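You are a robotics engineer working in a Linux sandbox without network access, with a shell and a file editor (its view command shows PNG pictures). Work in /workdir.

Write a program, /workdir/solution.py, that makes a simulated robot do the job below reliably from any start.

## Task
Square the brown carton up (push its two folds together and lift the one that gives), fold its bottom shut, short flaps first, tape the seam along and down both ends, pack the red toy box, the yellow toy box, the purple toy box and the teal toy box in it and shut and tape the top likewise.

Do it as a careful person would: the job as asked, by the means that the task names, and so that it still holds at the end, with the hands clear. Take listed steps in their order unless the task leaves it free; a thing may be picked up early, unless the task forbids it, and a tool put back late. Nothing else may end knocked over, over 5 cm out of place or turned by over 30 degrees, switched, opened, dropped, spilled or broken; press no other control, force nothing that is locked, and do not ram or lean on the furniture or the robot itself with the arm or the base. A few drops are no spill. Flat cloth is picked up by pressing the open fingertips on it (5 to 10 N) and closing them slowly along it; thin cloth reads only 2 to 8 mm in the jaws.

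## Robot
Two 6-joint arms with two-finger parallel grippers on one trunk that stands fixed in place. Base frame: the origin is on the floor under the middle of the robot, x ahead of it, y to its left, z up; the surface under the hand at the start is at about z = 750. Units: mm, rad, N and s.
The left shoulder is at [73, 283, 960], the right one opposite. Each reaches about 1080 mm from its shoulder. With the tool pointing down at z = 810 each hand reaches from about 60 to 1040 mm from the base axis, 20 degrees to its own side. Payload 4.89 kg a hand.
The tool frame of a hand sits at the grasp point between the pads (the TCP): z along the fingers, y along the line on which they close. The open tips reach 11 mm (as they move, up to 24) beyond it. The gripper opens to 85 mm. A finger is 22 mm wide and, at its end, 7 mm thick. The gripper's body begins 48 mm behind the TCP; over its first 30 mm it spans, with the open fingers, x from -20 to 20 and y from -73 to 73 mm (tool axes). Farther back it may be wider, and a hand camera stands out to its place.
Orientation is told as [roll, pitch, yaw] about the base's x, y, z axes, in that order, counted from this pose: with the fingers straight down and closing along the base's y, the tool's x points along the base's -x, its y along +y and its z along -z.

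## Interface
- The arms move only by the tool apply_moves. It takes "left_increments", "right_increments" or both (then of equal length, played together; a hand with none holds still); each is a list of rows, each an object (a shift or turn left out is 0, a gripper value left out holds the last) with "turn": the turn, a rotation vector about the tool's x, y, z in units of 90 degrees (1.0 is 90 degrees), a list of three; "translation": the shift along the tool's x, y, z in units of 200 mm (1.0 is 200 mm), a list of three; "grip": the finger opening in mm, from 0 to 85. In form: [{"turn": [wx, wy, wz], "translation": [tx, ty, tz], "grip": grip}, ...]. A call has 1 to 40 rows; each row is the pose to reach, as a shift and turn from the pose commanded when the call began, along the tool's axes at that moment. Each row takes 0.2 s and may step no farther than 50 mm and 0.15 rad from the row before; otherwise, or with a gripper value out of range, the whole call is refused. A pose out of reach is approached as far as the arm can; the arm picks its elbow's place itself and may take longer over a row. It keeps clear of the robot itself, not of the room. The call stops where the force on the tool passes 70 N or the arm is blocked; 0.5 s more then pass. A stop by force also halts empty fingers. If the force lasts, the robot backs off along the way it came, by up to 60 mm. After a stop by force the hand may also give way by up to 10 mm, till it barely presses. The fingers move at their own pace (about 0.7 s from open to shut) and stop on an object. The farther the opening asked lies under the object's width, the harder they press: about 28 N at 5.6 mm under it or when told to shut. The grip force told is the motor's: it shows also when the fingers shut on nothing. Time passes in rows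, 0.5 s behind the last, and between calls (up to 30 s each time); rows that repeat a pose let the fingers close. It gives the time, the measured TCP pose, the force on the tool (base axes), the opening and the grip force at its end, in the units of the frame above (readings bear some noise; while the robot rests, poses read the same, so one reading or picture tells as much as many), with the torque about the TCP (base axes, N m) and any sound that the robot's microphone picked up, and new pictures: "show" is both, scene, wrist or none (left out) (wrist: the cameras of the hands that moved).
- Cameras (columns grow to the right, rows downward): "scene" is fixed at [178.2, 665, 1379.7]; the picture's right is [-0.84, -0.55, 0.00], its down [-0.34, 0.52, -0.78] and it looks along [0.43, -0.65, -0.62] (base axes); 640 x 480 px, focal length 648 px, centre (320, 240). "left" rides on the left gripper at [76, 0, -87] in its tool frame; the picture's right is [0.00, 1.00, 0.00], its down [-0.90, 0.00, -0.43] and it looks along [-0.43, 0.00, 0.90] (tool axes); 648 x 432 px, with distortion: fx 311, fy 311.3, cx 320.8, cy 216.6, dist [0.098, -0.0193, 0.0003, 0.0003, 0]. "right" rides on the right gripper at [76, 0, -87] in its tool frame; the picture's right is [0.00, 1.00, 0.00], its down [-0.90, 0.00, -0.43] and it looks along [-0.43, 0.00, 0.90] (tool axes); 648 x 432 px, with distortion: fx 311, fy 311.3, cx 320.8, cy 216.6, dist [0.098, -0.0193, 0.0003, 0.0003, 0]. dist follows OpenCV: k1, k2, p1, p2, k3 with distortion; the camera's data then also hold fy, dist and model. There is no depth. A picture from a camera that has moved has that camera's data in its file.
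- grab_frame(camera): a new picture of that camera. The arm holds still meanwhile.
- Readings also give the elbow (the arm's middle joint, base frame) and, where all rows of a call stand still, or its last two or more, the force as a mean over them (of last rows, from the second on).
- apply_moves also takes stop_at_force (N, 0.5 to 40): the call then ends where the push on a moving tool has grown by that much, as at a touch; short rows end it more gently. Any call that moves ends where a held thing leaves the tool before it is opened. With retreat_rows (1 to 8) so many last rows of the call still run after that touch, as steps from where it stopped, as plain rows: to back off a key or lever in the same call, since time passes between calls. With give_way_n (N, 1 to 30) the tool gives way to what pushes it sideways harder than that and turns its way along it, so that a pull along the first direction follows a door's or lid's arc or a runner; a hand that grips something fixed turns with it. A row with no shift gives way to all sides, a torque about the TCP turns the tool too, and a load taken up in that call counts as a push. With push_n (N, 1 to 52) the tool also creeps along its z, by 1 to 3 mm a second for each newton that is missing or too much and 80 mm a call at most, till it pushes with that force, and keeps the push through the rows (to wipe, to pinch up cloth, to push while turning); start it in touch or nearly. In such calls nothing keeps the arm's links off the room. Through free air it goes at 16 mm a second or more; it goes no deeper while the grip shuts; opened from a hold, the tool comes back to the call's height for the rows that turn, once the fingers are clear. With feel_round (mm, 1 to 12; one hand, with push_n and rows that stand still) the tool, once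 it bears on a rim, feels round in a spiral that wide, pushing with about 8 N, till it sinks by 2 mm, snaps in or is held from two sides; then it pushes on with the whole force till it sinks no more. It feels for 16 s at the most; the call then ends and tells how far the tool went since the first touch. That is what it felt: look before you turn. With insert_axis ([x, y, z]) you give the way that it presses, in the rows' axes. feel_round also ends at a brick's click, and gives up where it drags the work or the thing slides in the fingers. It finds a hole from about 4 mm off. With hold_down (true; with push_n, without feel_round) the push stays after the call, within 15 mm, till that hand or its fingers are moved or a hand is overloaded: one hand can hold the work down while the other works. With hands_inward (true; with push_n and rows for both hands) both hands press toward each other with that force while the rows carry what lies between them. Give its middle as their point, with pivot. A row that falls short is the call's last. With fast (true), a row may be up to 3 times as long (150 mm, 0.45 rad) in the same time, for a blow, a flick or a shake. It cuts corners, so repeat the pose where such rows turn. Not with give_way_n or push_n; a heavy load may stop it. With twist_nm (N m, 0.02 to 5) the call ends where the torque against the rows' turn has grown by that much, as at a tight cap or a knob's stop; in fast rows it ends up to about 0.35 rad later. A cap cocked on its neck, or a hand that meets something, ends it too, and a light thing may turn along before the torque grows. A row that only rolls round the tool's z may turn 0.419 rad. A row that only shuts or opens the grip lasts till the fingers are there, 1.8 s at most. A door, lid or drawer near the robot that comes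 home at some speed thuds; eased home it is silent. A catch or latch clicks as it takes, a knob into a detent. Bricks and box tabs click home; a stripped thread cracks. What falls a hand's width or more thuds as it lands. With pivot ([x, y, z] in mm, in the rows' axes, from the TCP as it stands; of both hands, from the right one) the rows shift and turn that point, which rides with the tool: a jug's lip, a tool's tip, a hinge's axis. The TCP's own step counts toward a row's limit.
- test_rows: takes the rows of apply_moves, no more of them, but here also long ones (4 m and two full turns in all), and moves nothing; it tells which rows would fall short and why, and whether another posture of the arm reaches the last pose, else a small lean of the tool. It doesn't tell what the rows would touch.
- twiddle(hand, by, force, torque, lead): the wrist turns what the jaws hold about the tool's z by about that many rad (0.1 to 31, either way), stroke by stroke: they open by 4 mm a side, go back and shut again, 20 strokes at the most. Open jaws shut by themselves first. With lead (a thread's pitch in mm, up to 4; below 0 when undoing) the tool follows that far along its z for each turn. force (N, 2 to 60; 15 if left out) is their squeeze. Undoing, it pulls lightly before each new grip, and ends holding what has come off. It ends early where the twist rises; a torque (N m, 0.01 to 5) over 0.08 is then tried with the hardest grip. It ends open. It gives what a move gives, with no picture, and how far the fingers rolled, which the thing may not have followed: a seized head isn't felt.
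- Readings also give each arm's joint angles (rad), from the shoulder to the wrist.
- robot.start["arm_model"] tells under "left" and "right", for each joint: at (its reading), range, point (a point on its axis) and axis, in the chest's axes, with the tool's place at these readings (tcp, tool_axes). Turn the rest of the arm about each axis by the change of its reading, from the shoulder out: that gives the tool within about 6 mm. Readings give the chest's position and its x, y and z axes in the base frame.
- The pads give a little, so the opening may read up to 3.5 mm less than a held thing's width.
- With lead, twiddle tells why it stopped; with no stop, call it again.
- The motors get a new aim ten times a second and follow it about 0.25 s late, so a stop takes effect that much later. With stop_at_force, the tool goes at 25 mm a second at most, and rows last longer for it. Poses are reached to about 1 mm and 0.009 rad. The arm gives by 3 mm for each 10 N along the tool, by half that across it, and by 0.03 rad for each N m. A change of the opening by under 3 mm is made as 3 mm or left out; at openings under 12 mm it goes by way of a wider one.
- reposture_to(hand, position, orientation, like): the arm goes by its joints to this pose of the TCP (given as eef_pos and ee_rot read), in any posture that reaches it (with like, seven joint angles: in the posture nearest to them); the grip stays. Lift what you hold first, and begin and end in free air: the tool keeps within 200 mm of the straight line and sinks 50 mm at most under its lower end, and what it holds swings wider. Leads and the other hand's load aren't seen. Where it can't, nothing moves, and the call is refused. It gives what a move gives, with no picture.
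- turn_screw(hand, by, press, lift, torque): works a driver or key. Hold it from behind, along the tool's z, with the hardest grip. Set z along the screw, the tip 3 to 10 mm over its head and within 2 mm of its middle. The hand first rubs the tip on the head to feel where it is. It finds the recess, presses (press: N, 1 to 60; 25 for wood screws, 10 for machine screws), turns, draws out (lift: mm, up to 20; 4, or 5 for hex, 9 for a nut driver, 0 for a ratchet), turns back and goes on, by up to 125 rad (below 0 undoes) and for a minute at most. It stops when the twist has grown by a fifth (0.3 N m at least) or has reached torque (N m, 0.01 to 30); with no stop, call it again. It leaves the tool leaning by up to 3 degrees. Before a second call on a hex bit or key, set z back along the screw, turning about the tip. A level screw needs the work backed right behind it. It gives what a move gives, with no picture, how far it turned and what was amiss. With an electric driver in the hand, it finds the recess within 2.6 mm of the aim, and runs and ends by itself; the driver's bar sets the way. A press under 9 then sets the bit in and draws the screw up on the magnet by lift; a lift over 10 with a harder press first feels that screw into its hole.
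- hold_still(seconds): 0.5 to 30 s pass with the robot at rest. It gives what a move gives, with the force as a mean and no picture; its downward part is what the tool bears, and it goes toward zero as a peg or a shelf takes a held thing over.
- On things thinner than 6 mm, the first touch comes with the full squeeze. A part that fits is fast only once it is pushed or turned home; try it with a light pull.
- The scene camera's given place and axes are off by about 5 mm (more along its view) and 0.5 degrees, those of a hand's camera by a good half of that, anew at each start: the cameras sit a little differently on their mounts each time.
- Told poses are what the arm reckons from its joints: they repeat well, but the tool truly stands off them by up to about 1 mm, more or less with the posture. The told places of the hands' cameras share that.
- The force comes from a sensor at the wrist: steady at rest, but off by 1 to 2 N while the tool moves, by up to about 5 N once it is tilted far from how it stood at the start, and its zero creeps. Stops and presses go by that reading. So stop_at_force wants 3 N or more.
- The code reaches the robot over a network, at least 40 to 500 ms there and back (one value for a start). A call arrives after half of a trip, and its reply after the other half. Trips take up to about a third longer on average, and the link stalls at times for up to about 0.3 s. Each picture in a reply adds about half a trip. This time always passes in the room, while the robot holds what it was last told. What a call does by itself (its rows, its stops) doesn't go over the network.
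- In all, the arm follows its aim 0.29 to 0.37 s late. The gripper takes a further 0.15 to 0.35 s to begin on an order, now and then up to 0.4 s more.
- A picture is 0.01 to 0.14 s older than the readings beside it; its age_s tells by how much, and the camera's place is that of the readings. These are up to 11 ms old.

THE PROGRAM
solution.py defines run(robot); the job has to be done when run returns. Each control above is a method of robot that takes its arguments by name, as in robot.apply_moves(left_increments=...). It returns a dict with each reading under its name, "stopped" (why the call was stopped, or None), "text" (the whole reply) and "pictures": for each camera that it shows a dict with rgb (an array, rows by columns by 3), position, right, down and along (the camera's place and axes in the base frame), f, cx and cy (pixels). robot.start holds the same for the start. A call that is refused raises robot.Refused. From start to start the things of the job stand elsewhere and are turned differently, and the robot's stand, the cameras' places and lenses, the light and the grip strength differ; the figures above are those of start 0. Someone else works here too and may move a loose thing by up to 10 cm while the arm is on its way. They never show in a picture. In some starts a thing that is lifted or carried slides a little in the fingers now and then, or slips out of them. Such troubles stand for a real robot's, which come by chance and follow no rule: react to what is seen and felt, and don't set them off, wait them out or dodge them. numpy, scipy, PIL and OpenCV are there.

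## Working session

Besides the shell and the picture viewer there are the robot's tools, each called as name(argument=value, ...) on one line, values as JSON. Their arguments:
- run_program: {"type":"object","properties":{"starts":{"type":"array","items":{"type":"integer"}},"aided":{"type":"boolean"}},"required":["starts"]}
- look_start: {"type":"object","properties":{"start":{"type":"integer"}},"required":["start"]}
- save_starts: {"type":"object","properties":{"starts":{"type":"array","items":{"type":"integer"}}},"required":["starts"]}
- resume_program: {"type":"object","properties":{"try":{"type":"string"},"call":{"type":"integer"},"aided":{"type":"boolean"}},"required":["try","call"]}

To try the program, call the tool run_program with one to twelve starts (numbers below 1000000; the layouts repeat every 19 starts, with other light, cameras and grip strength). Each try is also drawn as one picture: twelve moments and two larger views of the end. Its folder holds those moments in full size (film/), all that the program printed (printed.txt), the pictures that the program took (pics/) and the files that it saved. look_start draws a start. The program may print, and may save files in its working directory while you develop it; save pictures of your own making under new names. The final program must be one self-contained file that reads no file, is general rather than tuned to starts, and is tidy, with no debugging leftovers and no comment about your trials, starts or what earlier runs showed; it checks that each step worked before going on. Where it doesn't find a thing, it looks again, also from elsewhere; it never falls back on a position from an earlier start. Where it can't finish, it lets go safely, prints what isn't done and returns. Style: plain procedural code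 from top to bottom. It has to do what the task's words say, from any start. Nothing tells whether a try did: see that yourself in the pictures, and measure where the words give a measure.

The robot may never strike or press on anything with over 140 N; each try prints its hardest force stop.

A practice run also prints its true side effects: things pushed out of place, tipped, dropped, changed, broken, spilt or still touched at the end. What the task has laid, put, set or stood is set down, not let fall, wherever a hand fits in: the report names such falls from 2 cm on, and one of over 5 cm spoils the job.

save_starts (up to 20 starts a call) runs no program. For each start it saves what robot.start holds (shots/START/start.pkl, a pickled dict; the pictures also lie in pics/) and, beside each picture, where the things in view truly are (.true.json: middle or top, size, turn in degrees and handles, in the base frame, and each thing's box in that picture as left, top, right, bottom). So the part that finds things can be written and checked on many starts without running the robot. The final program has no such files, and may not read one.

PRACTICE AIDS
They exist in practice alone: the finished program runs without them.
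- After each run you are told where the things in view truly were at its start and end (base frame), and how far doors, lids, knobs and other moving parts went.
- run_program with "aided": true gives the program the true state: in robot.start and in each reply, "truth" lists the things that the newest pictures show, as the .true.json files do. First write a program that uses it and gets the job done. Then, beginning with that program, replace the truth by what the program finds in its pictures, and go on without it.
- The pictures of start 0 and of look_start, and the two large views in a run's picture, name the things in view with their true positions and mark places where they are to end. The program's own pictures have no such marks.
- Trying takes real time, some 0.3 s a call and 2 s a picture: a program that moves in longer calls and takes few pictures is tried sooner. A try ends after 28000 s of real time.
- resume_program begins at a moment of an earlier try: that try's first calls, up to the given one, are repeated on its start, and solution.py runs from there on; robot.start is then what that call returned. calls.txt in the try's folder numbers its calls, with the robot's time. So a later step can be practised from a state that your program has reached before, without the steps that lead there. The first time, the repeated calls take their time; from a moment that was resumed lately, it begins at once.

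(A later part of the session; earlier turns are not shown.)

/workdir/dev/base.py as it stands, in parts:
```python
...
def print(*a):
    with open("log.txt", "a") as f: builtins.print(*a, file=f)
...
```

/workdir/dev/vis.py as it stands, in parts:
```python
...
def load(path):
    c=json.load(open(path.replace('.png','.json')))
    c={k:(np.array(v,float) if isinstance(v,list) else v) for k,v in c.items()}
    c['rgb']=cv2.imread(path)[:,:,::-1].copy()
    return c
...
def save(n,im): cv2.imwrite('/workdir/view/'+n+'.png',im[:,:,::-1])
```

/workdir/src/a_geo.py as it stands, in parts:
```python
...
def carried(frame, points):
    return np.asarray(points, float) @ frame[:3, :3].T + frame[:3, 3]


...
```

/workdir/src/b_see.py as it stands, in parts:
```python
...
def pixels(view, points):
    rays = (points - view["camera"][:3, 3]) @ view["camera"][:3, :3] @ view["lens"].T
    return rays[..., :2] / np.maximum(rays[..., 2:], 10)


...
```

```bash
cd /workdir/src; cat e_plan.py g_job.py z_dev.py t2.py; cat ../dev/ed.py ../dev/sum.sh
```

```text
# ---------------------------------------------------------------- choosing places

LYING, STANDING, UPRIGHT = TABLE + 78, TABLE + 126, TABLE + 53
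BLOCKS = {"leaflet": [(pose(-96 * Y + 150 * LEAFLET_SLOPE, axes_from(LEAFLET_SLOPE, X)), vec(210, 4, 152))],
          "gun": [(pose(45 * X), vec(110, 62, 29)), (pose((-93, -17, 0)), vec(62, 12, 18))],
          **{toy: [(pose(), vec(26, 48, 20))] for toy in TOYS}}


def at_height(frame, height):
    return shifted(frame, Z * (height - frame[2, 3]))


def facing(box):
    """The same carton with its x axis toward the robot's right."""
    return box @ pose(axes=rot(Z, 180 if box[1, 0] > 0 else 0))


def obstacles(without=None):
    """The table and the things on it other than the carton, as (frame, half size)."""
    things = [(frame @ part, half) for name, frame in state["places"].items() if name != without for part, half in BLOCKS.get(name, [])]
    return [(pose((600, 0, TABLE - 50)), vec(330, 900, 50))] + things


def known_table():
    """The sides of the area between the things, where the table is sure to be."""
    corners = [carried(frame, block(-half, half)) for frame, half in obstacles()[1:]]
    return ConvexHull(np.vstack(corners + [carried(state["places"]["flat"], FLAT_SHAPE[0])])[:, :2]).equations


def ground_room(box, depth):
    """The room on the table round a carton of this half depth."""
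    rim = np.vstack([np.linspace(a, b, 8) for a, b in itertools.combinations(block((-113, -depth, 0), (113, depth, 0))[::2], 2)])
    rim = np.c_[carried(at_height(box, TABLE + 15), rim), np.zeros(len(rim))]
    feet = carried(box, block((-113, -78, 0), (113, 78, 0)))[:, :2]
    overhang = (feet @ state["table"][:, :2].T + state["table"][:, 2]).max()
    return min([gap_to_block(rim, *thing) + 10 for thing in obstacles()[1:]] + [30 - 2 * overhang])


def best_roll(start, end, quarter):
    """The hands' first roll that leaves most room for a turn of the carton, as (room, roll)."""
    def room(roll):
        pairs = [[box @ p for p in pair] for box, angle in ((start, roll), (end, roll + quarter)) for pair in (clamp(angle, 135), beside(angle))]
        return least((room_at(*pair, things) for pair in pairs), -20)

    things = obstacles()
    rolls = (-35, -45, -25, -55) if quarter else (15, 0, 30, -15, 45, -30)
    return max(((room(roll), roll) for roll in rolls), key=lambda option: option[0])


def rolled(box):
    """The carton's frame after a quarter roll."""
    if box[2, 3] != LYING:
        return at_height(box, LYING)
    return at_height(box, UPRIGHT if STANDING in state["taped"] else STANDING)


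def rolling_room(box):
    box = facing(box)
    yield ground_room(box, 130)
    yield best_roll(box, rolled(box), 90)[0]
    if box[2, 3] == STANDING:
        yield best_roll(rolled(box), rolled(rolled(box)), 90)[0]


def closing_room(box):
    yield ground_room(box, 80)
    for ahead in (True, False):
        yield best_hold(box, ahead)[0]
    box = facing(box)
    out = near_end(box)
    for pair in ((on_short_flap(out, 0, 16), on_short_flap(-out, 0, 16)), (on_both_short_flaps(out, 90), on_long_flap(-out, 1, 0)),
                 (on_long_flap(out, -1, 0, 40), on_long_flap(-out, 1, 87))):
        left, right = pair if out[0] < 0 else pair[::-1]
        yield room_at(box @ left, box @ right, obstacles())


def packing_room(box):
    yield ground_room(box, 80)
    for end, height in itertools.product((-1, 1), (0, 195)):
        yield room_at(box @ in_carton(33, height, end), resting("right"), obstacles()[1:])


def least(rooms, floor):
    """The least of these rooms, 45 at the most; the rest are not worked out once one is under the floor."""
    result = 45
    for room in rooms:
        result = min(result, room)
        if result <= floor:
            break
    return result


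def carrying_room(box, place):
    box, place = facing(box), facing(place)
    yield ground_room(between(box, place, 0.5), 130 if box[2, 3] == LYING else 80) + 20
    yield best_roll(box, place, 0)[0] + 10


def best_place(rooms, yaws):
    """Where the carton is to stand for the next step: where it is, unless another place leaves much more room."""
    box = state["box"]
    here = [box, box @ pose(axes=rot(Z, 180))]
    most, best = max(((least(rooms(place), -99), place) for place in here), key=lambda option: option[0])
    log("      here %.0f" % most)  #D
    if most >= 22:
        return best
    most += 5
    shifts = sorted(itertools.product(range(-180, 181, 20), repeat=2), key=lambda shift: np.hypot(*shift))
    for (dx, dy), yaw in itertools.product(shifts, yaws):
        place = placed(state["centre"][0] + dx, state["centre"][1] + dy, box[2, 3], yaw)
        room = least(itertools.chain(rooms(place), carrying_room(box, place)), most)
        if room > most:
            most, best = room + 1, place
    log("      best %.0f" % most, best[:3, 3], "%.0f" % bearing(best[:3, 0]))  #D
    return best


# ---------------------------------------------------------------- the steps and their checks

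def get_to_know_the_table():
    survey(NAMES)
    for hand, middle in zip(HANDS, ((450, 150), (480, -100))):
        calibrate(hand, min(TOYS, key=lambda toy: np.linalg.norm(state["places"][toy][:2, 3] - middle)))
    state["table"] = known_table()
    state["box"] = state["places"].pop("flat")
    state["centre"] = state["box"][:2, 3]


def knows_the_table():
    return "box" in state


def tube_form(angle):
    return (TABLE, FLAT_SHAPE) if angle < 8 else (TABLE + 1 + 77 * sin(angle), tube_shape(angle))


def is_square():
    """Measures the angle at which the short walls stand."""
    def model(numbers):
        height, shape = tube_form(max(8, numbers[3]))
        return placed(*numbers[:2], height, numbers[2]), shape

    angles = (0, 30, 60, 90, 120)
    state["angle"] = angles[find_carton([tube_form(angle) for angle in angles])]
    if state["angle"]:
        box = state["box"]
        numbers = fit(carton_sights(), model, np.r_[box[:2, 3], bearing(box[:3, 0]), state["angle"]], (8, 8, 3, 10))[1]
        state["box"], state["angle"] = model(numbers)[0], numbers[3]
        log("      angle %.1f" % state["angle"]); audit(False)  #D
    if abs(state["angle"] - 90) > 15:
        return False
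    state["box"] = at_height(state["box"], LYING)
    return True


def square_up():
    angle, box = state["angle"], facing(state["box"])
    fold = at_height(box, TABLE) @ pose(-(110 + 75 * cos(angle)) * X)
    if angle < 8:
        pop_open(fold)
    else:
        bend_square(fold, angle)
        state["box"] = box @ pose((SLIDE - 75 * cos(angle)) * X)


def shape_at(height):
    """The squared carton's shape when its middle is at this height."""
    if height != LYING:
        return carton_shape(*state["lids"][height], height == STANDING)
    if STANDING in state["taped"]:
        return [part @ rot(X, 90).T for part in carton_shape(0, 0, 0, False)]
    return tube_shape(state["angle"])


def look_again(*other_heights):
    find_carton([(height, shape_at(height)) for height in (state["box"][2, 3],) + other_heights])


def make_room(rooms, yaws):
    """Carries the carton to a place with room for the next step, if need be; tells its frame for that step."""
    look_again()
    place = best_place(rooms, yaws)
    start, end = state["box"], facing(place)
    if sum(apart(start, end)) > 1:
        roll = best_roll(start, end, 0)[1]
        turn_carton(start, end, roll, roll)
        state["box"] = end
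        look_again()
        if apart(state["box"], end)[0] > 15 or apart(state["box"], end)[1] > 6:
            raise Trouble("the carton did not come along")
    return state["box"] @ pose(axes=rot(Z, 0 if place[1, 0] < 0 else 180))


def stands(height):
    if state["box"][2, 3] != height:
        look_again(rolled(state["box"])[2, 3])
    return state["box"][2, 3] == height


def roll_over():
    box = facing(make_room(rolling_room, (-90, -80, -100, -70, -110, -55, -40)))
    roll = best_roll(box, rolled(box), 90)[1]
    turn_carton(box, rolled(box), roll, roll + 90)


def is_folded():
    """Measures the angles of the long flaps."""
    def model(numbers):
        return placed(*numbers[:2], height, numbers[2]), carton_shape(short, *np.clip(numbers[3:], 0, 90), height == STANDING)

    height = state["box"][2, 3]
    lids = [(0, 0, 0), (86, 43, 43), (86, 0, 43), (86, 43, 0), (90, 90, 90)]
    short, *angles = lids[find_carton([(height, carton_shape(*lid, height == STANDING)) for lid in lids])]
    box = state["box"]
    numbers = fit(carton_sights(), model, np.r_[box[:2, 3], bearing(box[:3, 0]), angles], (3, 3, 1, 8, 8))[1]
    state["box"], state["lids"][height] = model(numbers)[0], (short, *np.clip(numbers[3:], 0, 90))
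    log("      lid", short, numbers[3:]); audit(False)  #D
    return min(numbers[3:]) > 24


def closing_place():
    return make_room(closing_room, (-130, -120, -140, -110, 150, 135, 165))


def fold_shut():
    box = facing(closing_place())
    _, far, near = state["lids"][box[2, 3]]
    if max(far, near) <= 24:
        fold_flaps(box)
    else:
        fold_last_flap(box, 1 if far < near else -1, min(far, near))


def is_taped():
    height = state["box"][2, 3]
    if not is_folded():
        return False
    keep("tape", state["box"], state["lids"][height], state["views"])  #D
    if min(state["lids"][height]) > 75:
        state["taped"].add(height)
    return height in state["taped"]


def tape():
    if min(state["lids"][state["box"][2, 3]]) <= 24:
        return fold_shut()
    box = closing_place()
    take_gun()
    measure_grasp(box)
    tape_seam(box)
    travel(resting("left"))
    move(right=gun_pose(box, 0, 130, 55), step=25, turn=6, tag="over box")
    put_back()


def gun_is_back():
    if "gun's place" in state:
        distance, angle = apart(locate("gun", "right"), state["gun's place"])
        if distance < 30 and angle < 18:
            del state["gun's place"]
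    return "gun's place" not in state


def fetch_gun():
    take_gun()
    put_back()


def is_packed(colour):
    if colour in state["places"]:
        return False
    box = state["box"]
    view = look_down("left", box[:3, 3], (180, 140, 220), 0)
    inside = outline(view, box, [block((-108, -73, 50), (108, 73, 50))], (0, 0), view["seen"].shape[::-1]) > 127
    keep("pack", colour, box, view); log("      inside", (inside & patches(view, colour, False)[0]).sum())  #D
    return (inside & patches(view, colour, False)[0]).sum() > 1200


def pack(colour):
    box = facing(make_room(packing_room, (-90, -110, -130, -70)))
    take_toy(colour)
    stow_toy(box, TOYS.index(colour))


def back_off():
    """Draws both hands back, sets down what they hold and takes them clear."""
    for hand in HANDS[::-1]:
        attempt(move_hand, hand, state[hand] @ pose(-45 * Z), step=15)
    if state["held"]:
        attempt(put_back)
    attempt(travel, resting("left"), resting("right"))


def attempt(action, *arguments, **options):
    try:
        action(*arguments, **options)
    except (Trouble, state["robot"].Refused) as trouble:
        print("Trouble:", trouble)
        log("TROUBLE in back off", trouble)  #D


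def until(check, action):
    """Acts till the check holds; tells whether it does."""
    for tries_left in range(6, -1, -1):
        try:
            if check():
                return True
            if tries_left:
                action()
        except (Trouble, state["robot"].Refused) as trouble:
            print("Trouble:", trouble)
            log("TROUBLE", trouble); peek("scene", "left", "right")  #D
            back_off()
    return False


def run(robot):
    robot = Counted(robot)  #D
    state.clear()
    state.update(robot=robot, reply=robot.start, heard="", held=None, views=None, casts={}, mounts={}, places={},
                 lids={STANDING: (0, 0, 0), UPRIGHT: (0, 0, 0)}, taped=set())
    state.update({hand: measured(hand) for hand in HANDS})
    restore()  #D
    steps = [("find the things on the table", knows_the_table, get_to_know_the_table),
             ("square the carton up", is_square, square_up),
             ("stand it bottom up", partial(stands, STANDING), roll_over),
             ("fold its bottom shut", is_folded, fold_shut),
             ("tape its bottom", is_taped, tape),
             ("put the tape gun back", gun_is_back, fetch_gun),
             ("turn the carton over", partial(stands, UPRIGHT), roll_over),
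             *[("pack the " + NAMES[toy], partial(is_packed, toy), partial(pack, toy)) for toy in TOYS],
             ("fold its top shut", is_folded, fold_shut),
             ("tape its top", is_taped, tape),
             ("put the tape gun back", gun_is_back, fetch_gun)]
    steps = steps[state.get("step", 0):]; first = state.get("step", 0)  #D
    for number, (name, check, action) in enumerate(steps):
        if not until(check, action):
            print("Not done:", "; ".join(step[0] for step in steps[number:]))
            log("FAILED", name)  #D
            break
        print("Done:", name)
        state["step"] = first + number + 1; mark(name)  #D
    attempt(travel, resting("left"), resting("right"))


# ---- development only
import builtins, pickle, time
np.set_printoptions(precision=1, suppress=True, linewidth=200)
def log(*a):
    with open("log.txt", "a") as f: builtins.print(*a, file=f)
TRUTH = {}
SAVED = None
class Counted:
    def __init__(s, robot): s.r = robot; s.n = 0; s.start = robot.start; s.Refused = robot.Refused; s.note(robot.start)
    def note(s, r):
        for t in r.get("truth") or []: TRUTH[t["name"]] = dict(t, at=s.n)
    def __getattr__(s, name):
        def call(**k):
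            s.n += 1; r = getattr(s.r, name)(**k); s.note(r); return r
        return call
def mark(name):
    keep = {k: v for k, v in state.items() if k not in ("robot", "reply", "views", "left", "right")}
    keep["n"] = state["robot"].n
    pickle.dump(keep, open("state_%d.pkl" % state["robot"].n, "wb")); log("==== #%d t%.0f cpu%.0f %s" % (state["robot"].n, state["reply"]["time"], time.process_time(), name))
def keep(name, *data):
    pickle.dump((state["casts"], state["mounts"], data), open("%s_%d.pkl" % (name, state["robot"].n), "wb"))
def restore():
    if SAVED: 
        keep = pickle.loads(SAVED); state["robot"].n = keep.pop("n"); state.update(keep)
def report(tag, hands=HANDS, last=True):
    r = state["reply"]
    known = ("time", "left_", "right_", "chest", "pictures", "truth", "left joints", "right joints", "stopped in", "hardest press", "stops so far")
    extra = [l for l in r["text"].split("\n") if l and not l.startswith(known)]
    if not ((last and tag is not None) or extra or r["stopped"]): return
    s = "#%d t%.0f %s" % (state["robot"].n, r["time"], tag)
    f = lambda v, p="%.0f": ",".join(p % x for x in v)
    for h in hands:
        M = measured(h); d, a = apart(M, state[h])
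        s += " | %s %s%s F%s w%.0f" % (h[0].upper(), f(M[:3, 3]), " e%.0f/%.1f" % (d, a) if d > 2 or a > 0.8 else "", f(force(h)), opening(h))
    if r["stopped"]: s += " STOP " + str(r["stopped"]).replace("the force on the tool changed by as much as was asked", "touch").replace("stopped in ", "").replace("the commanded pose is now the measured one", "[sync]")[:150]
    if extra: s += " TXT " + " / ".join(extra)[:200]
    log(s)
def flaps(n0):
    return " ".join("%s%s=%d" % (n.split()[2][0], n.split()[3][0].upper(), t["now"]) for n, t in sorted(TRUTH.items(), key=lambda k: k[0].split()[::-1]) if "now" in t and t["at"] > n0 and (abs(t["now"]) > 2 or "wall" in n))
def peek(*cams):
    if not TRUTH: return
    n0 = state["robot"].n
    for c in cams or ("scene",): state["robot"].grab_frame(camera=c)
    log("      peek #%d" % state["robot"].n, flaps(n0 - 2))
def true_place(name, n0):
    t = TRUTH.get({"flat": "brown carton", "gun": "red tape gun"}.get(name, NAMES[name]))
    if not t or t["at"] <= n0: return None
    return np.array(t["centre"]) + (75 * heading(t["yaw"]) if name == "flat" else 0), t["yaw"], t["tilt"]
def off(name, frame, t):
    per = 360 if name == "gun" else 180
    return "%.1f,%.1f,%.1f" % (*(frame[:2, 3] - t[0][:2]), (bearing(frame[:3, 0]) - t[1] + per / 2) % per - per / 2) + (" tilt %d" % t[2] if t[2] else "")
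def found(name, q, frame):
    t = true_place(name, state["robot"].n - 3)
    log("      found %s %.2f" % (name, q), "-" if frame is None else "%.0f,%.0f,%.0f" % (*frame[:2, 3], bearing(frame[:3, 0])), "err " + off(name, frame, t) if t and frame is not None else "")
def audit(grab=True):
    """belief against truth"""
    if not TRUTH: return
    n0 = state["robot"].n
    if grab:
        for c in ("scene", "left", "right"): state["robot"].grab_frame(camera=c)
    else: n0 -= 3
    s = "      audit #%d" % state["robot"].n
    W = {n.split()[2]: np.array(t["centre"]) for n, t in TRUTH.items() if n.endswith("wall") and t["at"] > n0}
    c = TRUTH.get("brown carton")
    if c and c["at"] > n0: W["front"] = np.array(c["centre"])
    if "box" in state:
        box = facing(state["box"]); mid = [(W[a] + W[b]) / 2 for a, b in (("left", "right"), ("front", "back")) if a in W and b in W]
        if mid: s += " box err %s" % ((box[:3, 3] - mid[0]) @ box[:3, :3])
        if "left" in W and "right" in W: s += " %.1f" % ((bearing(box[:3, 0]) - bearing(W["right"] - W["left"]) + 90) % 180 - 90)
        s += " " + flaps(n0)
    for name, frame in state["places"].items():
        t = true_place(name, n0)
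        if t and (np.linalg.norm(frame[:2, 3] - t[0][:2]) > 22 or (t[2] and name != "leaflet")): s += " MOVED %s %s" % (name, off(name, frame, t))
    log(s)
def true_grasp():
    """where the roller truly is, against the belief, in the gun's frame"""
    if not TRUTH or not holds_gun(): return
    state["robot"].grab_frame(camera="right"); t = TRUTH["red tape gun"]; Gi = gun_hold() @ np.linalg.inv(measured("right"))
    c, hd = [carried(Gi, p) for p in (t["centre"], t["handles"][0])]
    a = np.degrees(np.arctan2(hd[2] - c[2], c[0] - hd[0])); log("      gun in hand #%d" % state["robot"].n, c, hd, "tilt %.1f roller z %.1f" % (a, c[2] - 139 * sin(a)), t["at"] - state["robot"].n)
def run(robot):
    begin(robot)
    box = placed(568.2, -205, STANDING, 150)
    state["held"] = {"hand": "right", "name": "gun", "width": 20}
    move(right=gun_pose(box, 0, 110, 88), step=25, turn=6); true_grasp()
    out = []
    G = box @ gun_at(0, 110, 88)
    for swing, tilt, d in ((0, 70, 300), (-30, 70, 300), (30, 60, 280), (0, 80, 260)):
        P = viewing(carried(G, vec(60, -10, 0)), rot(Z, swing) @ facing(box)[:3, 0] * -1, tilt, d)
        log(room_at(P, state["right"], obstacles(), G), state["why"])
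        if room_at(P, state["right"], obstacles(), G) < 0: continue
        travel(P); r = state["robot"].grab_frame(camera="left")
        out.append((measured("right"), r["pictures"]["left"], TRUTH["red tape gun"]))
    pickle.dump(out, open("gun.pkl", "wb"))
def sub(f, *pairs):
    s = open('/workdir/src/' + f).read()
    for a, b in zip(pairs[::2], pairs[1::2]):
        assert s.count(a) == 1, (f, s.count(a), a)
        s = s.replace(a, b)
    open('/workdir/src/' + f, 'w').write(s)
def redef(f, name, text):
    import re
    s = open('/workdir/src/' + f).read()
    m = re.search(r'^def %s\(.*?(?=^\S|\Z)' % name, s, re.S | re.M)
    m = re.search(r'^def %s\(.*?\n\n\n' % name, s + '\n\n', re.S | re.M)
    assert m, name
    s = s[:m.start()] + (text.strip('\n') + '\n\n\n' if text else '') + s[m.end():]
    open('/workdir/src/' + f, 'w').write(s)
#!/bin/bash
# summary of the last n runs
for d in $(ls -d /workdir/runs/*/ | tail -${1:-1}); do echo "## $(basename $d): $(grep '====' $d/log.txt | tail -1)"; grep -h "${2:-TROUBLE\|MOVED\|STOP}" $d/log.txt | grep -v "held thing left" | cut -c1-${3:-170} | head -${4:-6}; done
```

```bash
cd /workdir; ls runs | tail -8; ls runs/063_start0 | head -50; grep -n "====\|TROUBLE\|snap" runs/063_start0/log.txt | cut -c1-220; cat dev/pic.py dev/mont.py
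```

```text
062_start0
062_start2
062_start3
062_start4
063_start0
063_start2
063_start3
063_start4
calls.txt
film
film.png
log.txt
pack_325.pkl
pack_359.pkl
pack_390.pkl
pack_425.pkl
pics
printed.txt
solution.py
state_101.pkl
state_14.pkl
state_152.pkl
state_250.pkl
state_253.pkl
state_298.pkl
state_325.pkl
state_359.pkl
state_390.pkl
state_425.pkl
state_48.pkl
state_482.pkl
state_598.pkl
state_601.pkl
tape_152.pkl
tape_250.pkl
tape_482.pkl
tape_502.pkl
tape_598.pkl
19:==== #14 t30 cpu5 find the things on the table
48:==== #48 t101 cpu7 square the carton up
66:TROUBLE the carton did not come along
100:==== #101 t221 cpu42 stand it bottom up
143:==== #152 t330 cpu51 fold its bottom shut
222:#225 t463 off | R 344,-90,1174 F0,-2,-5 w22 TXT heard: snap
239:==== #250 t508 cpu54 tape its bottom
242:==== #253 t515 cpu55 put the tape gun back
286:==== #298 t609 cpu70 turn the carton over
306:==== #325 t662 cpu71 pack the red toy box
328:==== #359 t734 cpu71 pack the yellow toy box
349:==== #390 t790 cpu72 pack the purple toy box
370:==== #425 t855 cpu73 pack the teal toy box
414:==== #482 t972 cpu82 fold its top shut
430:TROUBLE the tape gun slipped out of the fingers
466:#535 t1068 None | R 674,-385,1031 e2/1.5 F3,-5,-5 w22 TXT heard: snap, rip
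507:#569 t1129 None | R 354,-74,910 e2/0.9 F-6,-0,-4 w22 TXT heard: snap, rip
511:TROUBLE the tape broke off
517:#578 t1147 over place | R 405,-386,1130 F-1,-0,-6 w22 TXT heard: snap
530:==== #598 t1181 cpu86 tape its top
533:==== #601 t1187 cpu86 put the tape gun back
import glob,json,sys
exec(''.join(open(f).read() for f in sorted(glob.glob('/workdir/src/[a-h]_*.py'))))
from PIL import Image
np.set_printoptions(precision=1,suppress=True,linewidth=200)
state.update(casts={},mounts={})
def picture(f):
    j=json.load(open(f[:-4]+'.json')); j=dict(j); j['rgb']=np.array(Image.open(f).convert('RGB')); return j
import sys,glob
from PIL import Image, ImageDraw
# mont.py out cols scale files...
out,cols,sc=sys.argv[1],int(sys.argv[2]),float(sys.argv[3])
fs=sys.argv[4:]
ims=[Image.open(f).convert('RGB') for f in fs]
w=int(max(i.width for i in ims)*sc);h=int(max(i.height for i in ims)*sc)
W=Image.new('RGB',(w*cols,h*((len(ims)+cols-1)//cols)))
for k,(i,f) in enumerate(zip(ims,fs)):
    i=i.resize((int(i.width*sc),int(i.height*sc)),Image.LANCZOS)
    ImageDraw.Draw(i).text((3,3),f.split('/')[-1],fill=(255,255,0))
    W.paste(i,((k%cols)*w,(k//cols)*h))
W.save('/workdir/view/'+out+'.png')
```

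```bash
cd /workdir; sed -n 183,242p runs/063_start0/log.txt | cut -c1-150; sed -n 455,533p runs/063_start0/log.txt | cut -c1-150; ls runs/063_start0/pics | wc -l;  ls runs/063_start0/pics | grep png | tail -22 | tr '\n' ' '
```

```text
      [-80.0, 14.0, 83.0] d 0.0 F [-0.2  0.2  8.7] w22.0
#197 t411 None | R 614,-247,1152 e2/0.8 F1,-1,4 w22 TXT heard: rip
      [-60.0, 14.0, 79.0] d -0.1 F [-0.7  0.5  8.1] w22.0
#198 t413 None | R 583,-229,1150 F1,-2,3 w22 TXT heard: rip
      [-40.0, 14.0, 74.0] d 0.1 F [-0.7  0.6  7.2] w22.0
#199 t415 None | R 551,-211,1147 e2/0.8 F1,-2,3 w22 TXT heard: rip
      [-20.0, 14.0, 70.0] d 0.5 F [-0.7  1.   7. ] w22.0
#200 t417 None | R 520,-194,1143 e2/0.9 F1,-2,3 w22 TXT heard: rip
      [0.0, 14.0, 65.0] d 1.0 F [-0.5  1.1  7. ] w22.0
#201 t419 None | R 489,-175,1137 e2/0.8 F1,-2,3 w22 TXT heard: rip
      [20.0, 14.0, 60.0] d 1.5 F [-0.6  1.7  7. ] w22.0
#202 t422 None | R 458,-157,1130 e1/1.0 F0,-3,2 w22 TXT heard: rip
      [40.0, 14.0, 56.0] d 1.5 F [-0.3  1.9  6.3] w22.0
#203 t424 None | R 428,-140,1122 e1/1.1 F0,-3,1 w22 TXT heard: rip
      [60.0, 14.0, 51.0] d 1.8 F [-0.4  2.   5.5] w22.0
#204 t426 None | R 399,-122,1112 e1/1.0 F0,-3,1 w22 TXT heard: rip
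      [80.0, 14.0, 47.0] d 2.3 F [-0.3  2.1  5.2] w22.0
#205 t428 None | R 370,-105,1102 e1/1.0 F-0,-3,2 w22 TXT heard: rip
      [100.0, 14.0, 42.0] d 2.9 F [0.  2.4 5.6] w22.0
#206 t430 left on | L 612,-230,969 F-2,1,1 w85
#207 t432 straddle | L 612,-230,944 e10/0.4 F-4,1,20 w86
#208 t437 corner | R 298,-63,1047 F-1,-4,-5 w22
#209 t438 free | R 298,-64,1023 F-1,-3,-4 w22
#211 t441 None | R 306,-68,1023 F-4,-1,-4 w22 TXT heard: rip
#212 t442 None | R 306,-69,1023 e3/1.1 F-5,0,-4 w22 TXT heard: rip
      felt 5.3 at 12.2
      [123, -25, 22] d -0.8 F [ 5.3 -0.4  0.2] w22.4
#214 t445 None | R 307,-69,997 e3/1.1 F-5,-1,-4 w22 TXT heard: rip
      [123, -38, 22] d -0.6 F [ 5.1 -0.1  0.4] w22.4
      [123, -51, 22] d -0.3 F [ 5.6 -0.5  0.6] w22.4
      [123, -64, 22] d -0.3 F [5.3 0.  0.4] w22.4
      [123, -64, 28] d -0.1 F [ 4.2 -0.8 -0.7] w22.4
      [123, -64, 34] d 0.1 F [ 3.7 -1.  -0.4] w22.4
      [123, -64, 39] d 0.7 F [ 2.7 -1.2 -0.7] w22.4
      [123, -64, 43] d 2.1 F [ 3.5 -1.4 -0.6] w22.4
      [123, -64, 46] d 2.9 F [ 8.4 -1.7  2.6] w22.4
      [123, -64, 49] d -0.2 F [ 8.  -1.7  2.9] w22.4
      [123, -64, 52] d -3.1 F [ 8.5 -2.2  4.5] w22.4
      [123, -64, 55] d -6.2 F [ 9.4 -2.3  4.8] w22.4
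#225 t463 off | R 344,-90,1174 F0,-2,-5 w22 TXT heard: snap
      gun in hand #226 [ 2.4 -0.8  1.1] [-91.8 -16.   -1. ] tilt -1.3 roller z 4.2 0
#227 t467 clear | L 688,-100,1014 F-2,0,1 w85
#229 t473  | L 321,581,1119 e2/0.4 F-0,0,-0 w85
#230 t475 over box | R 491,-176,1245 F-0,-2,-4 w22
#231 t476 other away | L 322,581,1119 e2/0.3 F-0,0,-0 w85
#233 t484 over place | R 459,-599,834 F-0,-2,-5 w22
      gun in hand #234 [ 1.8 -0.1 -0.5] [-91.7 -16.7  -0.7] tilt -0.1 roller z -0.3 0
#235 t486 free | R 459,-599,792 e2/0.3 F-0,-2,-5 w22
      felt 6.4 at 18.7
#245 t500 open | R 459,-599,776 F-0,-2,-1 w46
#246 t502 up | R 459,-598,894 F-0,-2,-1 w46
#248 t508 look at carton | L 371,-170,1076 F-1,1,1 w85 | R 711,-368,1074 F0,1,0 w85
      carton 4 0.75/471 0.95/610 0.81/515 0.95/615 0.97/619
      audit #250 box err [ 0.2 -0.6  0. ] 0.4 bB=90 fB=89 lB=90 rB=90 bW=89 lW=90 rW=90
      lid 90 [86.4 92.6]
      audit #250 box err [ 0.2 -0.6  0. ] 0.4 bB=90 fB=89 lB=90 rB=90 bW=89 lW=90 rW=90
==== #250 t508 cpu54 tape its bottom
#252 t515 look down | L 321,580,1118 e2/0.2 F-1,0,0 w85 | R 500,-571,1072 F-0,0,-1 w85
      found gun 0.92 526,-570,10 err 3.1,0.4,0.4
==== #253 t515 cpu55 put the tape gun back
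      gun in hand #519 [-5.6  0.8  1.1] [-98.4 -17.1  -0.8] tilt -1.2 roller z 4.0 0
#520 t1047 left waits | L 662,-100,940 F-2,1,2 w85
#521 t1050 beside | R 698,-407,1006 F1,-2,-4 w22
      gun in hand #522 [-5.4  0.9  1. ] [-99.1 -16.4  -1. ] tilt -1.3 roller z 4.1 0
      audit #525 box err [ 0.6 -0.1  0. ] 0.1 fB=89 lB=89 bT=42 fT=38 lT=86 rT=86 bW=89 lW=90 rW=90
#526 t1053 left over | L 522,-243,935 F-2,0,2 w85
#527 t1057 straddle | L 522,-243,868 e8/0.7 F-2,-0,20 w87
#528 t1058 free | R 688,-398,1004 F0,-2,-5 w22
#533 t1065 None | R 675,-386,1005 e2/1.3 F4,-5,-5 w22 TXT heard: rip
      felt 4.5 at 19.0
      [-123, -52, 88] d 5.0 F [-3.6 -0.  -0.5] w22.0
#535 t1068 None | R 674,-385,1031 e2/1.5 F3,-5,-5 w22 TXT heard: snap, rip
      [-123, -38, 88] d 6.4 F [-4.2  0.1 -0.2] w22.0
      [-123, -24, 88] d 7.3 F [-4.7  0.3 -0.5] w22.0
#537 t1070 None | R 674,-384,1058 e2/1.6 F4,-5,-5 w22 TXT heard: rip
      [-123, -10, 88] d 7.8 F [-4.6  0.1 -0.6] w22.0
#538 t1072 corner | R 676,-386,1094 F1,-2,-5 w22
#539 t1074 free | R 662,-373,1094 F1,-2,-5 w22
#546 t1082 None | R 661,-373,1076 e2/0.3 F1,-2,1 w22 TXT heard: rip
      felt 11.5 at 22.2
#549 t1087 left off | L 532,-232,889 F-2,0,3 w85 STOP row 4 (left hand): the held thing left the tool; [sync]
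#550 t1091 left off | L 716,-196,901 F-3,-0,2 w85
#551 t1093 None | R 636,-348,1077 e4/0.6 F1,-3,8 w22 TXT heard: rip
      [-80.0, 14.0, 83.0] d 0.0 F [-1.4  0.5 12.6] w22.0
#552 t1095 None | R 610,-322,1077 e2/0.8 F1,-3,4 w22 TXT heard: rip
      [-60.0, 14.0, 79.0] d -1.4 F [-1.2  0.7  9.3] w22.0
#553 t1097 None | R 584,-296,1076 F0,-3,2 w22 TXT heard: rip
      [-40.0, 14.0, 74.0] d -1.7 F [-1.   1.   7.1] w22.0
#554 t1099 None | R 558,-272,1072 F0,-3,2 w22 TXT heard: rip
      [-20.0, 14.0, 70.0] d -1.2 F [-0.6  1.1  7. ] w22.0
#555 t1101 None | R 532,-247,1068 e2/0.6 F-0,-3,2 w22 TXT heard: rip
      [0.0, 14.0, 65.0] d -0.7 F [-0.7  1.5  6.4] w22.0
#556 t1103 None | R 507,-222,1062 e2/0.9 F-0,-4,2 w22 TXT heard: rip
      [20.0, 14.0, 60.0] d 0.0 F [-0.9  1.7  6.4] w22.0
#557 t1105 None | R 481,-197,1056 F-0,-3,1 w22 TXT heard: rip
      [40.0, 14.0, 56.0] d 0.2 F [-0.6  1.9  5.9] w22.0
#558 t1108 None | R 457,-174,1048 F-0,-4,0 w22 TXT heard: rip
      [60.0, 14.0, 51.0] d 0.6 F [-0.6  2.1  4.9] w22.0
#559 t1110 None | R 433,-150,1038 F-1,-4,-1 w22 TXT heard: rip
      [80.0, 14.0, 47.0] d 1.3 F [-0.4  2.5  4.1] w22.0
#560 t1112 None | R 409,-126,1027 e1/0.9 F-1,-4,1 w22 TXT heard: rip
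      [100.0, 14.0, 42.0] d 2.4 F [-0.2  2.6  5.3] w22.0
#561 t1114 left on | L 611,-304,896 F-2,0,2 w85
#562 t1116 straddle | L 611,-303,870 e9/0.2 F-4,2,18 w86
#563 t1121 corner | R 350,-69,975 F-1,-4,-5 w22 TXT heard: rip
#564 t1122 free | R 350,-68,950 F-2,-4,-5 w22
#566 t1125 None | R 355,-73,950 e2/1.1 F-5,-0,-5 w22 TXT heard: rip
      felt 5.2 at 8.2
#567 t1126 None | R 354,-73,937 e2/1.0 F-6,0,-4 w22 TXT heard: rip
      [123, -25, 22] d -4.8 F [ 5.6 -0.3  0.7] w22.4
#568 t1128 None | R 354,-74,924 e2/1.0 F-6,0,-4 w22 TXT heard: rip
      [123, -38, 22] d -4.9 F [ 5.7 -0.5  0.6] w22.4
#569 t1129 None | R 354,-74,910 e2/0.9 F-6,-0,-4 w22 TXT heard: snap, rip
      [123, -51, 22] d -5.0 F [ 5.5 -0.3  0.7] w22.4
#570 t1130 None | R 354,-73,898 e2/0.9 F-6,-0,-5 w22 TXT heard: rip
      [123, -64, 22] d -5.0 F [5.3 0.1 0.4] w22.4
TROUBLE the tape broke off
      peek #573 fB=90 lB=89 bT=89 fT=90 lT=89 rT=89 bW=90 lW=90 rW=90
#574 t1132  | R 312,-79,909 F-2,-4,-5 w22
#575 t1134  | L 621,-282,898 F-3,0,2 w85
#577 t1141 other away | L 320,580,1120 F-0,-0,1 w85
      route 5 room 35 Relbow
#578 t1147 over place | R 405,-386,1130 F-1,-0,-6 w22 TXT heard: snap
#579 t1152 over place | R 469,-597,836 F-1,-2,-6 w22
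      gun in hand #580 [ 4.6 -0.7  0.6] [-88.  -17.2  -1. ] tilt -1.0 roller z 3.1 0
#581 t1154 free | R 469,-597,793 F-0,-3,-6 w22
      felt 7.9 at 19.2
#592 t1169 open | R 469,-598,776 F-1,-3,-1 w46
#593 t1171 up | R 468,-598,894 F-0,-3,-2 w46
#594 t1174  | L 320,580,1120 F-1,1,2 w85 | R 320,-580,1120 F-0,-1,-2 w46
#596 t1181 look at carton | L 392,-186,1003 F-2,1,2 w85 | R 674,-462,1003 F0,1,0 w85
      carton 4 0.72/344 0.93/486 0.80/412 0.95/503 0.96/506
      audit #598 box err [ 0.6 -0.3  1. ] 0.3 bB=90 bT=89 fT=90 lT=89 rT=89 bW=90 lW=90 rW=90
      lid 90 [91.6 88.6]
      audit #598 box err [ 0.6 -0.3  1. ] 0.3 bB=90 bT=89 fT=90 lT=89 rT=89 bW=90 lW=90 rW=90
==== #598 t1181 cpu86 tape its top
#600 t1187 look down | L 320,580,1120 F-1,0,1 w85 | R 506,-570,1073 F-1,-0,-1 w85
      found gun 0.92 535,-568,11 err 3.2,0.7,0.6
==== #601 t1187 cpu86 put the tape gun back
298
538_left.png 539_right.png 545_left.png 546_right.png 548_scene.png 549_left.png 550_right.png 552_right.png 555_right.png 562_left.png 563_right.png 566_right.png 567_scene.png 568_left.png 569_right.png 616_scene.png 617_left.png 618_right.png 625_right.png 642_left.png 643_right.png 646_right.png 
```

```bash
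cd /workdir; P=runs/063_start0/pics; ls $P | grep png | sed -n 55,80p | tr '\n' ' '; python3 dev/mont.py out 2 1.0 $P/617_left.png $P/618_right.png $P/642_left.png $P/643_right.png
```

```text
196_left.png 197_right.png 200_right.png 201_scene.png 202_left.png 203_right.png 261_right.png 269_right.png 285_left.png 286_right.png 290_right.png 293_left.png 294_right.png 296_scene.png 297_left.png 298_right.png 306_left.png 307_right.png 309_scene.png 310_left.png 311_right.png 320_left.png 321_right.png 323_scene.png 324_left.png 325_right.png 
```

View /workdir/view/out.png

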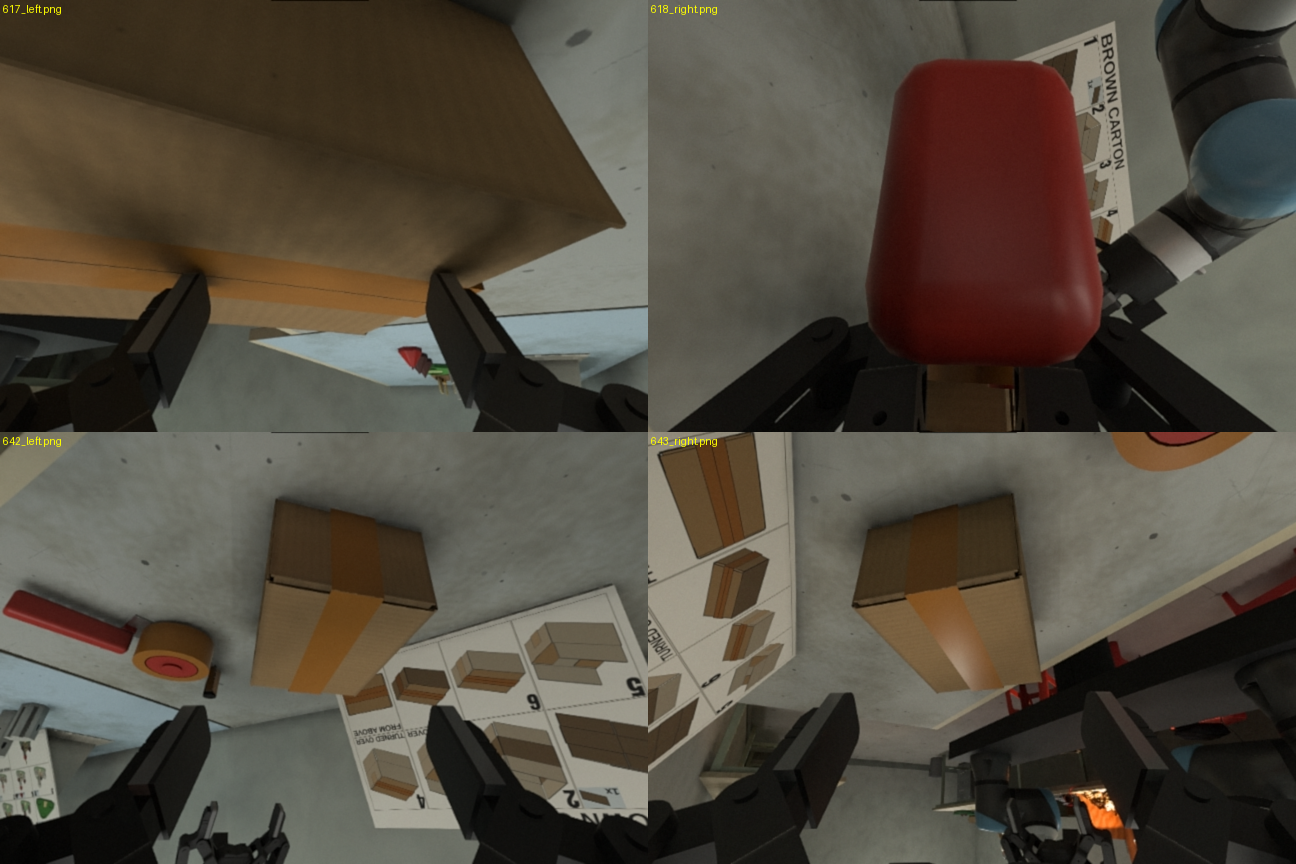

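```bash
cd /workdir; cat > dev/q1.py <<'E'
from pic import *
import pickle
out=[]
for n in (152,250,598):
    casts,mounts,(box,lid,views)=pickle.load(open('/workdir/runs/063_start0/tape_%d.pkl'%n,'rb'))
    row=[]
    for v,s in zip(views,(-1,1)):
        # unrolled: wall, lid
        ys=np.arange(-80,81,0.5)
        wall=np.array([[ (s*112,y,z) for y in ys] for z in np.arange(-60,53,0.5)])
        top=np.array([[ (s*x,y,53) for y in ys] for x in np.arange(112,-113,-0.5)])
        P=np.vstack([wall,top]); px=pixels(v,carried(box,P)).astype(np.float32)
        S=cv2.remap(v['saturation'],px[...,0],px[...,1],cv2.INTER_LINEAR)
        row.append(np.clip((S-0.2)*400,0,255).astype(np.uint8))
        print(n,s,np.round(S[::30,[40,160,280]].T*100).astype(int).tolist())
    out+=row
Image.fromarray(np.hstack(out)).resize((1444,507)).save('/workdir/view/out.png')
E
cd dev; python3 q1.py
```

```text
152 -1 [[47, 47, 48, 49, 49, 48, 49, 43, 53, 40, 39, 39, 39, 39, 39, 39, 39, 38, 37, 38, 38, 37, 38], [48, 49, 51, 51, 52, 50, 50, 49, 40, 40, 40, 40, 39, 59, 34, 34, 34, 36, 38, 38, 40, 38, 25], [47, 48, 50, 48, 50, 50, 51, 48, 44, 55, 57, 55, 48, 39, 41, 45, 71, 77, 41, 42, 40, 35, 2]]
152 1 [[49, 50, 50, 49, 48, 46, 47, 46, 55, 56, 39, 40, 40, 40, 40, 39, 39, 40, 41, 41, 40, 41, 42], [49, 48, 49, 49, 49, 49, 48, 48, 42, 42, 42, 42, 41, 79, 39, 39, 42, 43, 43, 42, 42, 42, 41], [49, 50, 50, 50, 49, 49, 49, 47, 48, 47, 49, 46, 45, 43, 44, 49, 63, 71, 47, 53, 59, 48, 12]]
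250 -1 [[46, 48, 49, 49, 49, 50, 48, 44, 37, 39, 38, 39, 39, 39, 39, 38, 39, 38, 38, 38, 39, 38, 19], [48, 48, 50, 52, 69, 69, 68, 67, 71, 70, 71, 71, 70, 71, 69, 70, 70, 69, 69, 69, 68, 68, 55], [49, 48, 49, 50, 49, 49, 50, 46, 35, 38, 39, 38, 39, 39, 38, 39, 39, 39, 38, 38, 39, 38, 13]]
250 1 [[47, 49, 49, 48, 47, 47, 47, 46, 36, 40, 40, 39, 40, 39, 39, 40, 40, 40, 40, 40, 39, 39, 37], [48, 47, 49, 48, 62, 64, 68, 73, 68, 68, 69, 68, 68, 69, 70, 70, 70, 73, 73, 73, 74, 73, 69], [49, 49, 47, 49, 49, 48, 47, 48, 36, 40, 40, 40, 40, 39, 40, 40, 40, 40, 40, 39, 39, 39, 26]]
598 -1 [[2, 46, 47, 47, 49, 49, 49, 41, 39, 41, 40, 40, 40, 39, 40, 40, 40, 39, 39, 38, 39, 36, 3], [9, 69, 70, 72, 71, 71, 72, 71, 71, 71, 70, 70, 72, 70, 70, 70, 70, 70, 69, 69, 69, 67, 42], [3, 45, 48, 48, 48, 48, 46, 43, 37, 39, 39, 39, 38, 39, 39, 39, 39, 39, 39, 39, 39, 39, 54]]
598 1 [[5, 47, 48, 48, 48, 48, 48, 46, 37, 40, 39, 40, 40, 40, 41, 40, 41, 41, 41, 41, 42, 41, 28], [5, 67, 69, 69, 68, 67, 67, 65, 67, 63, 56, 49, 43, 37, 34, 33, 33, 35, 37, 40, 42, 45, 38], [7, 50, 49, 48, 49, 49, 48, 47, 38, 41, 41, 40, 40, 41, 41, 39, 40, 40, 40, 40, 40, 39, 7]]
```

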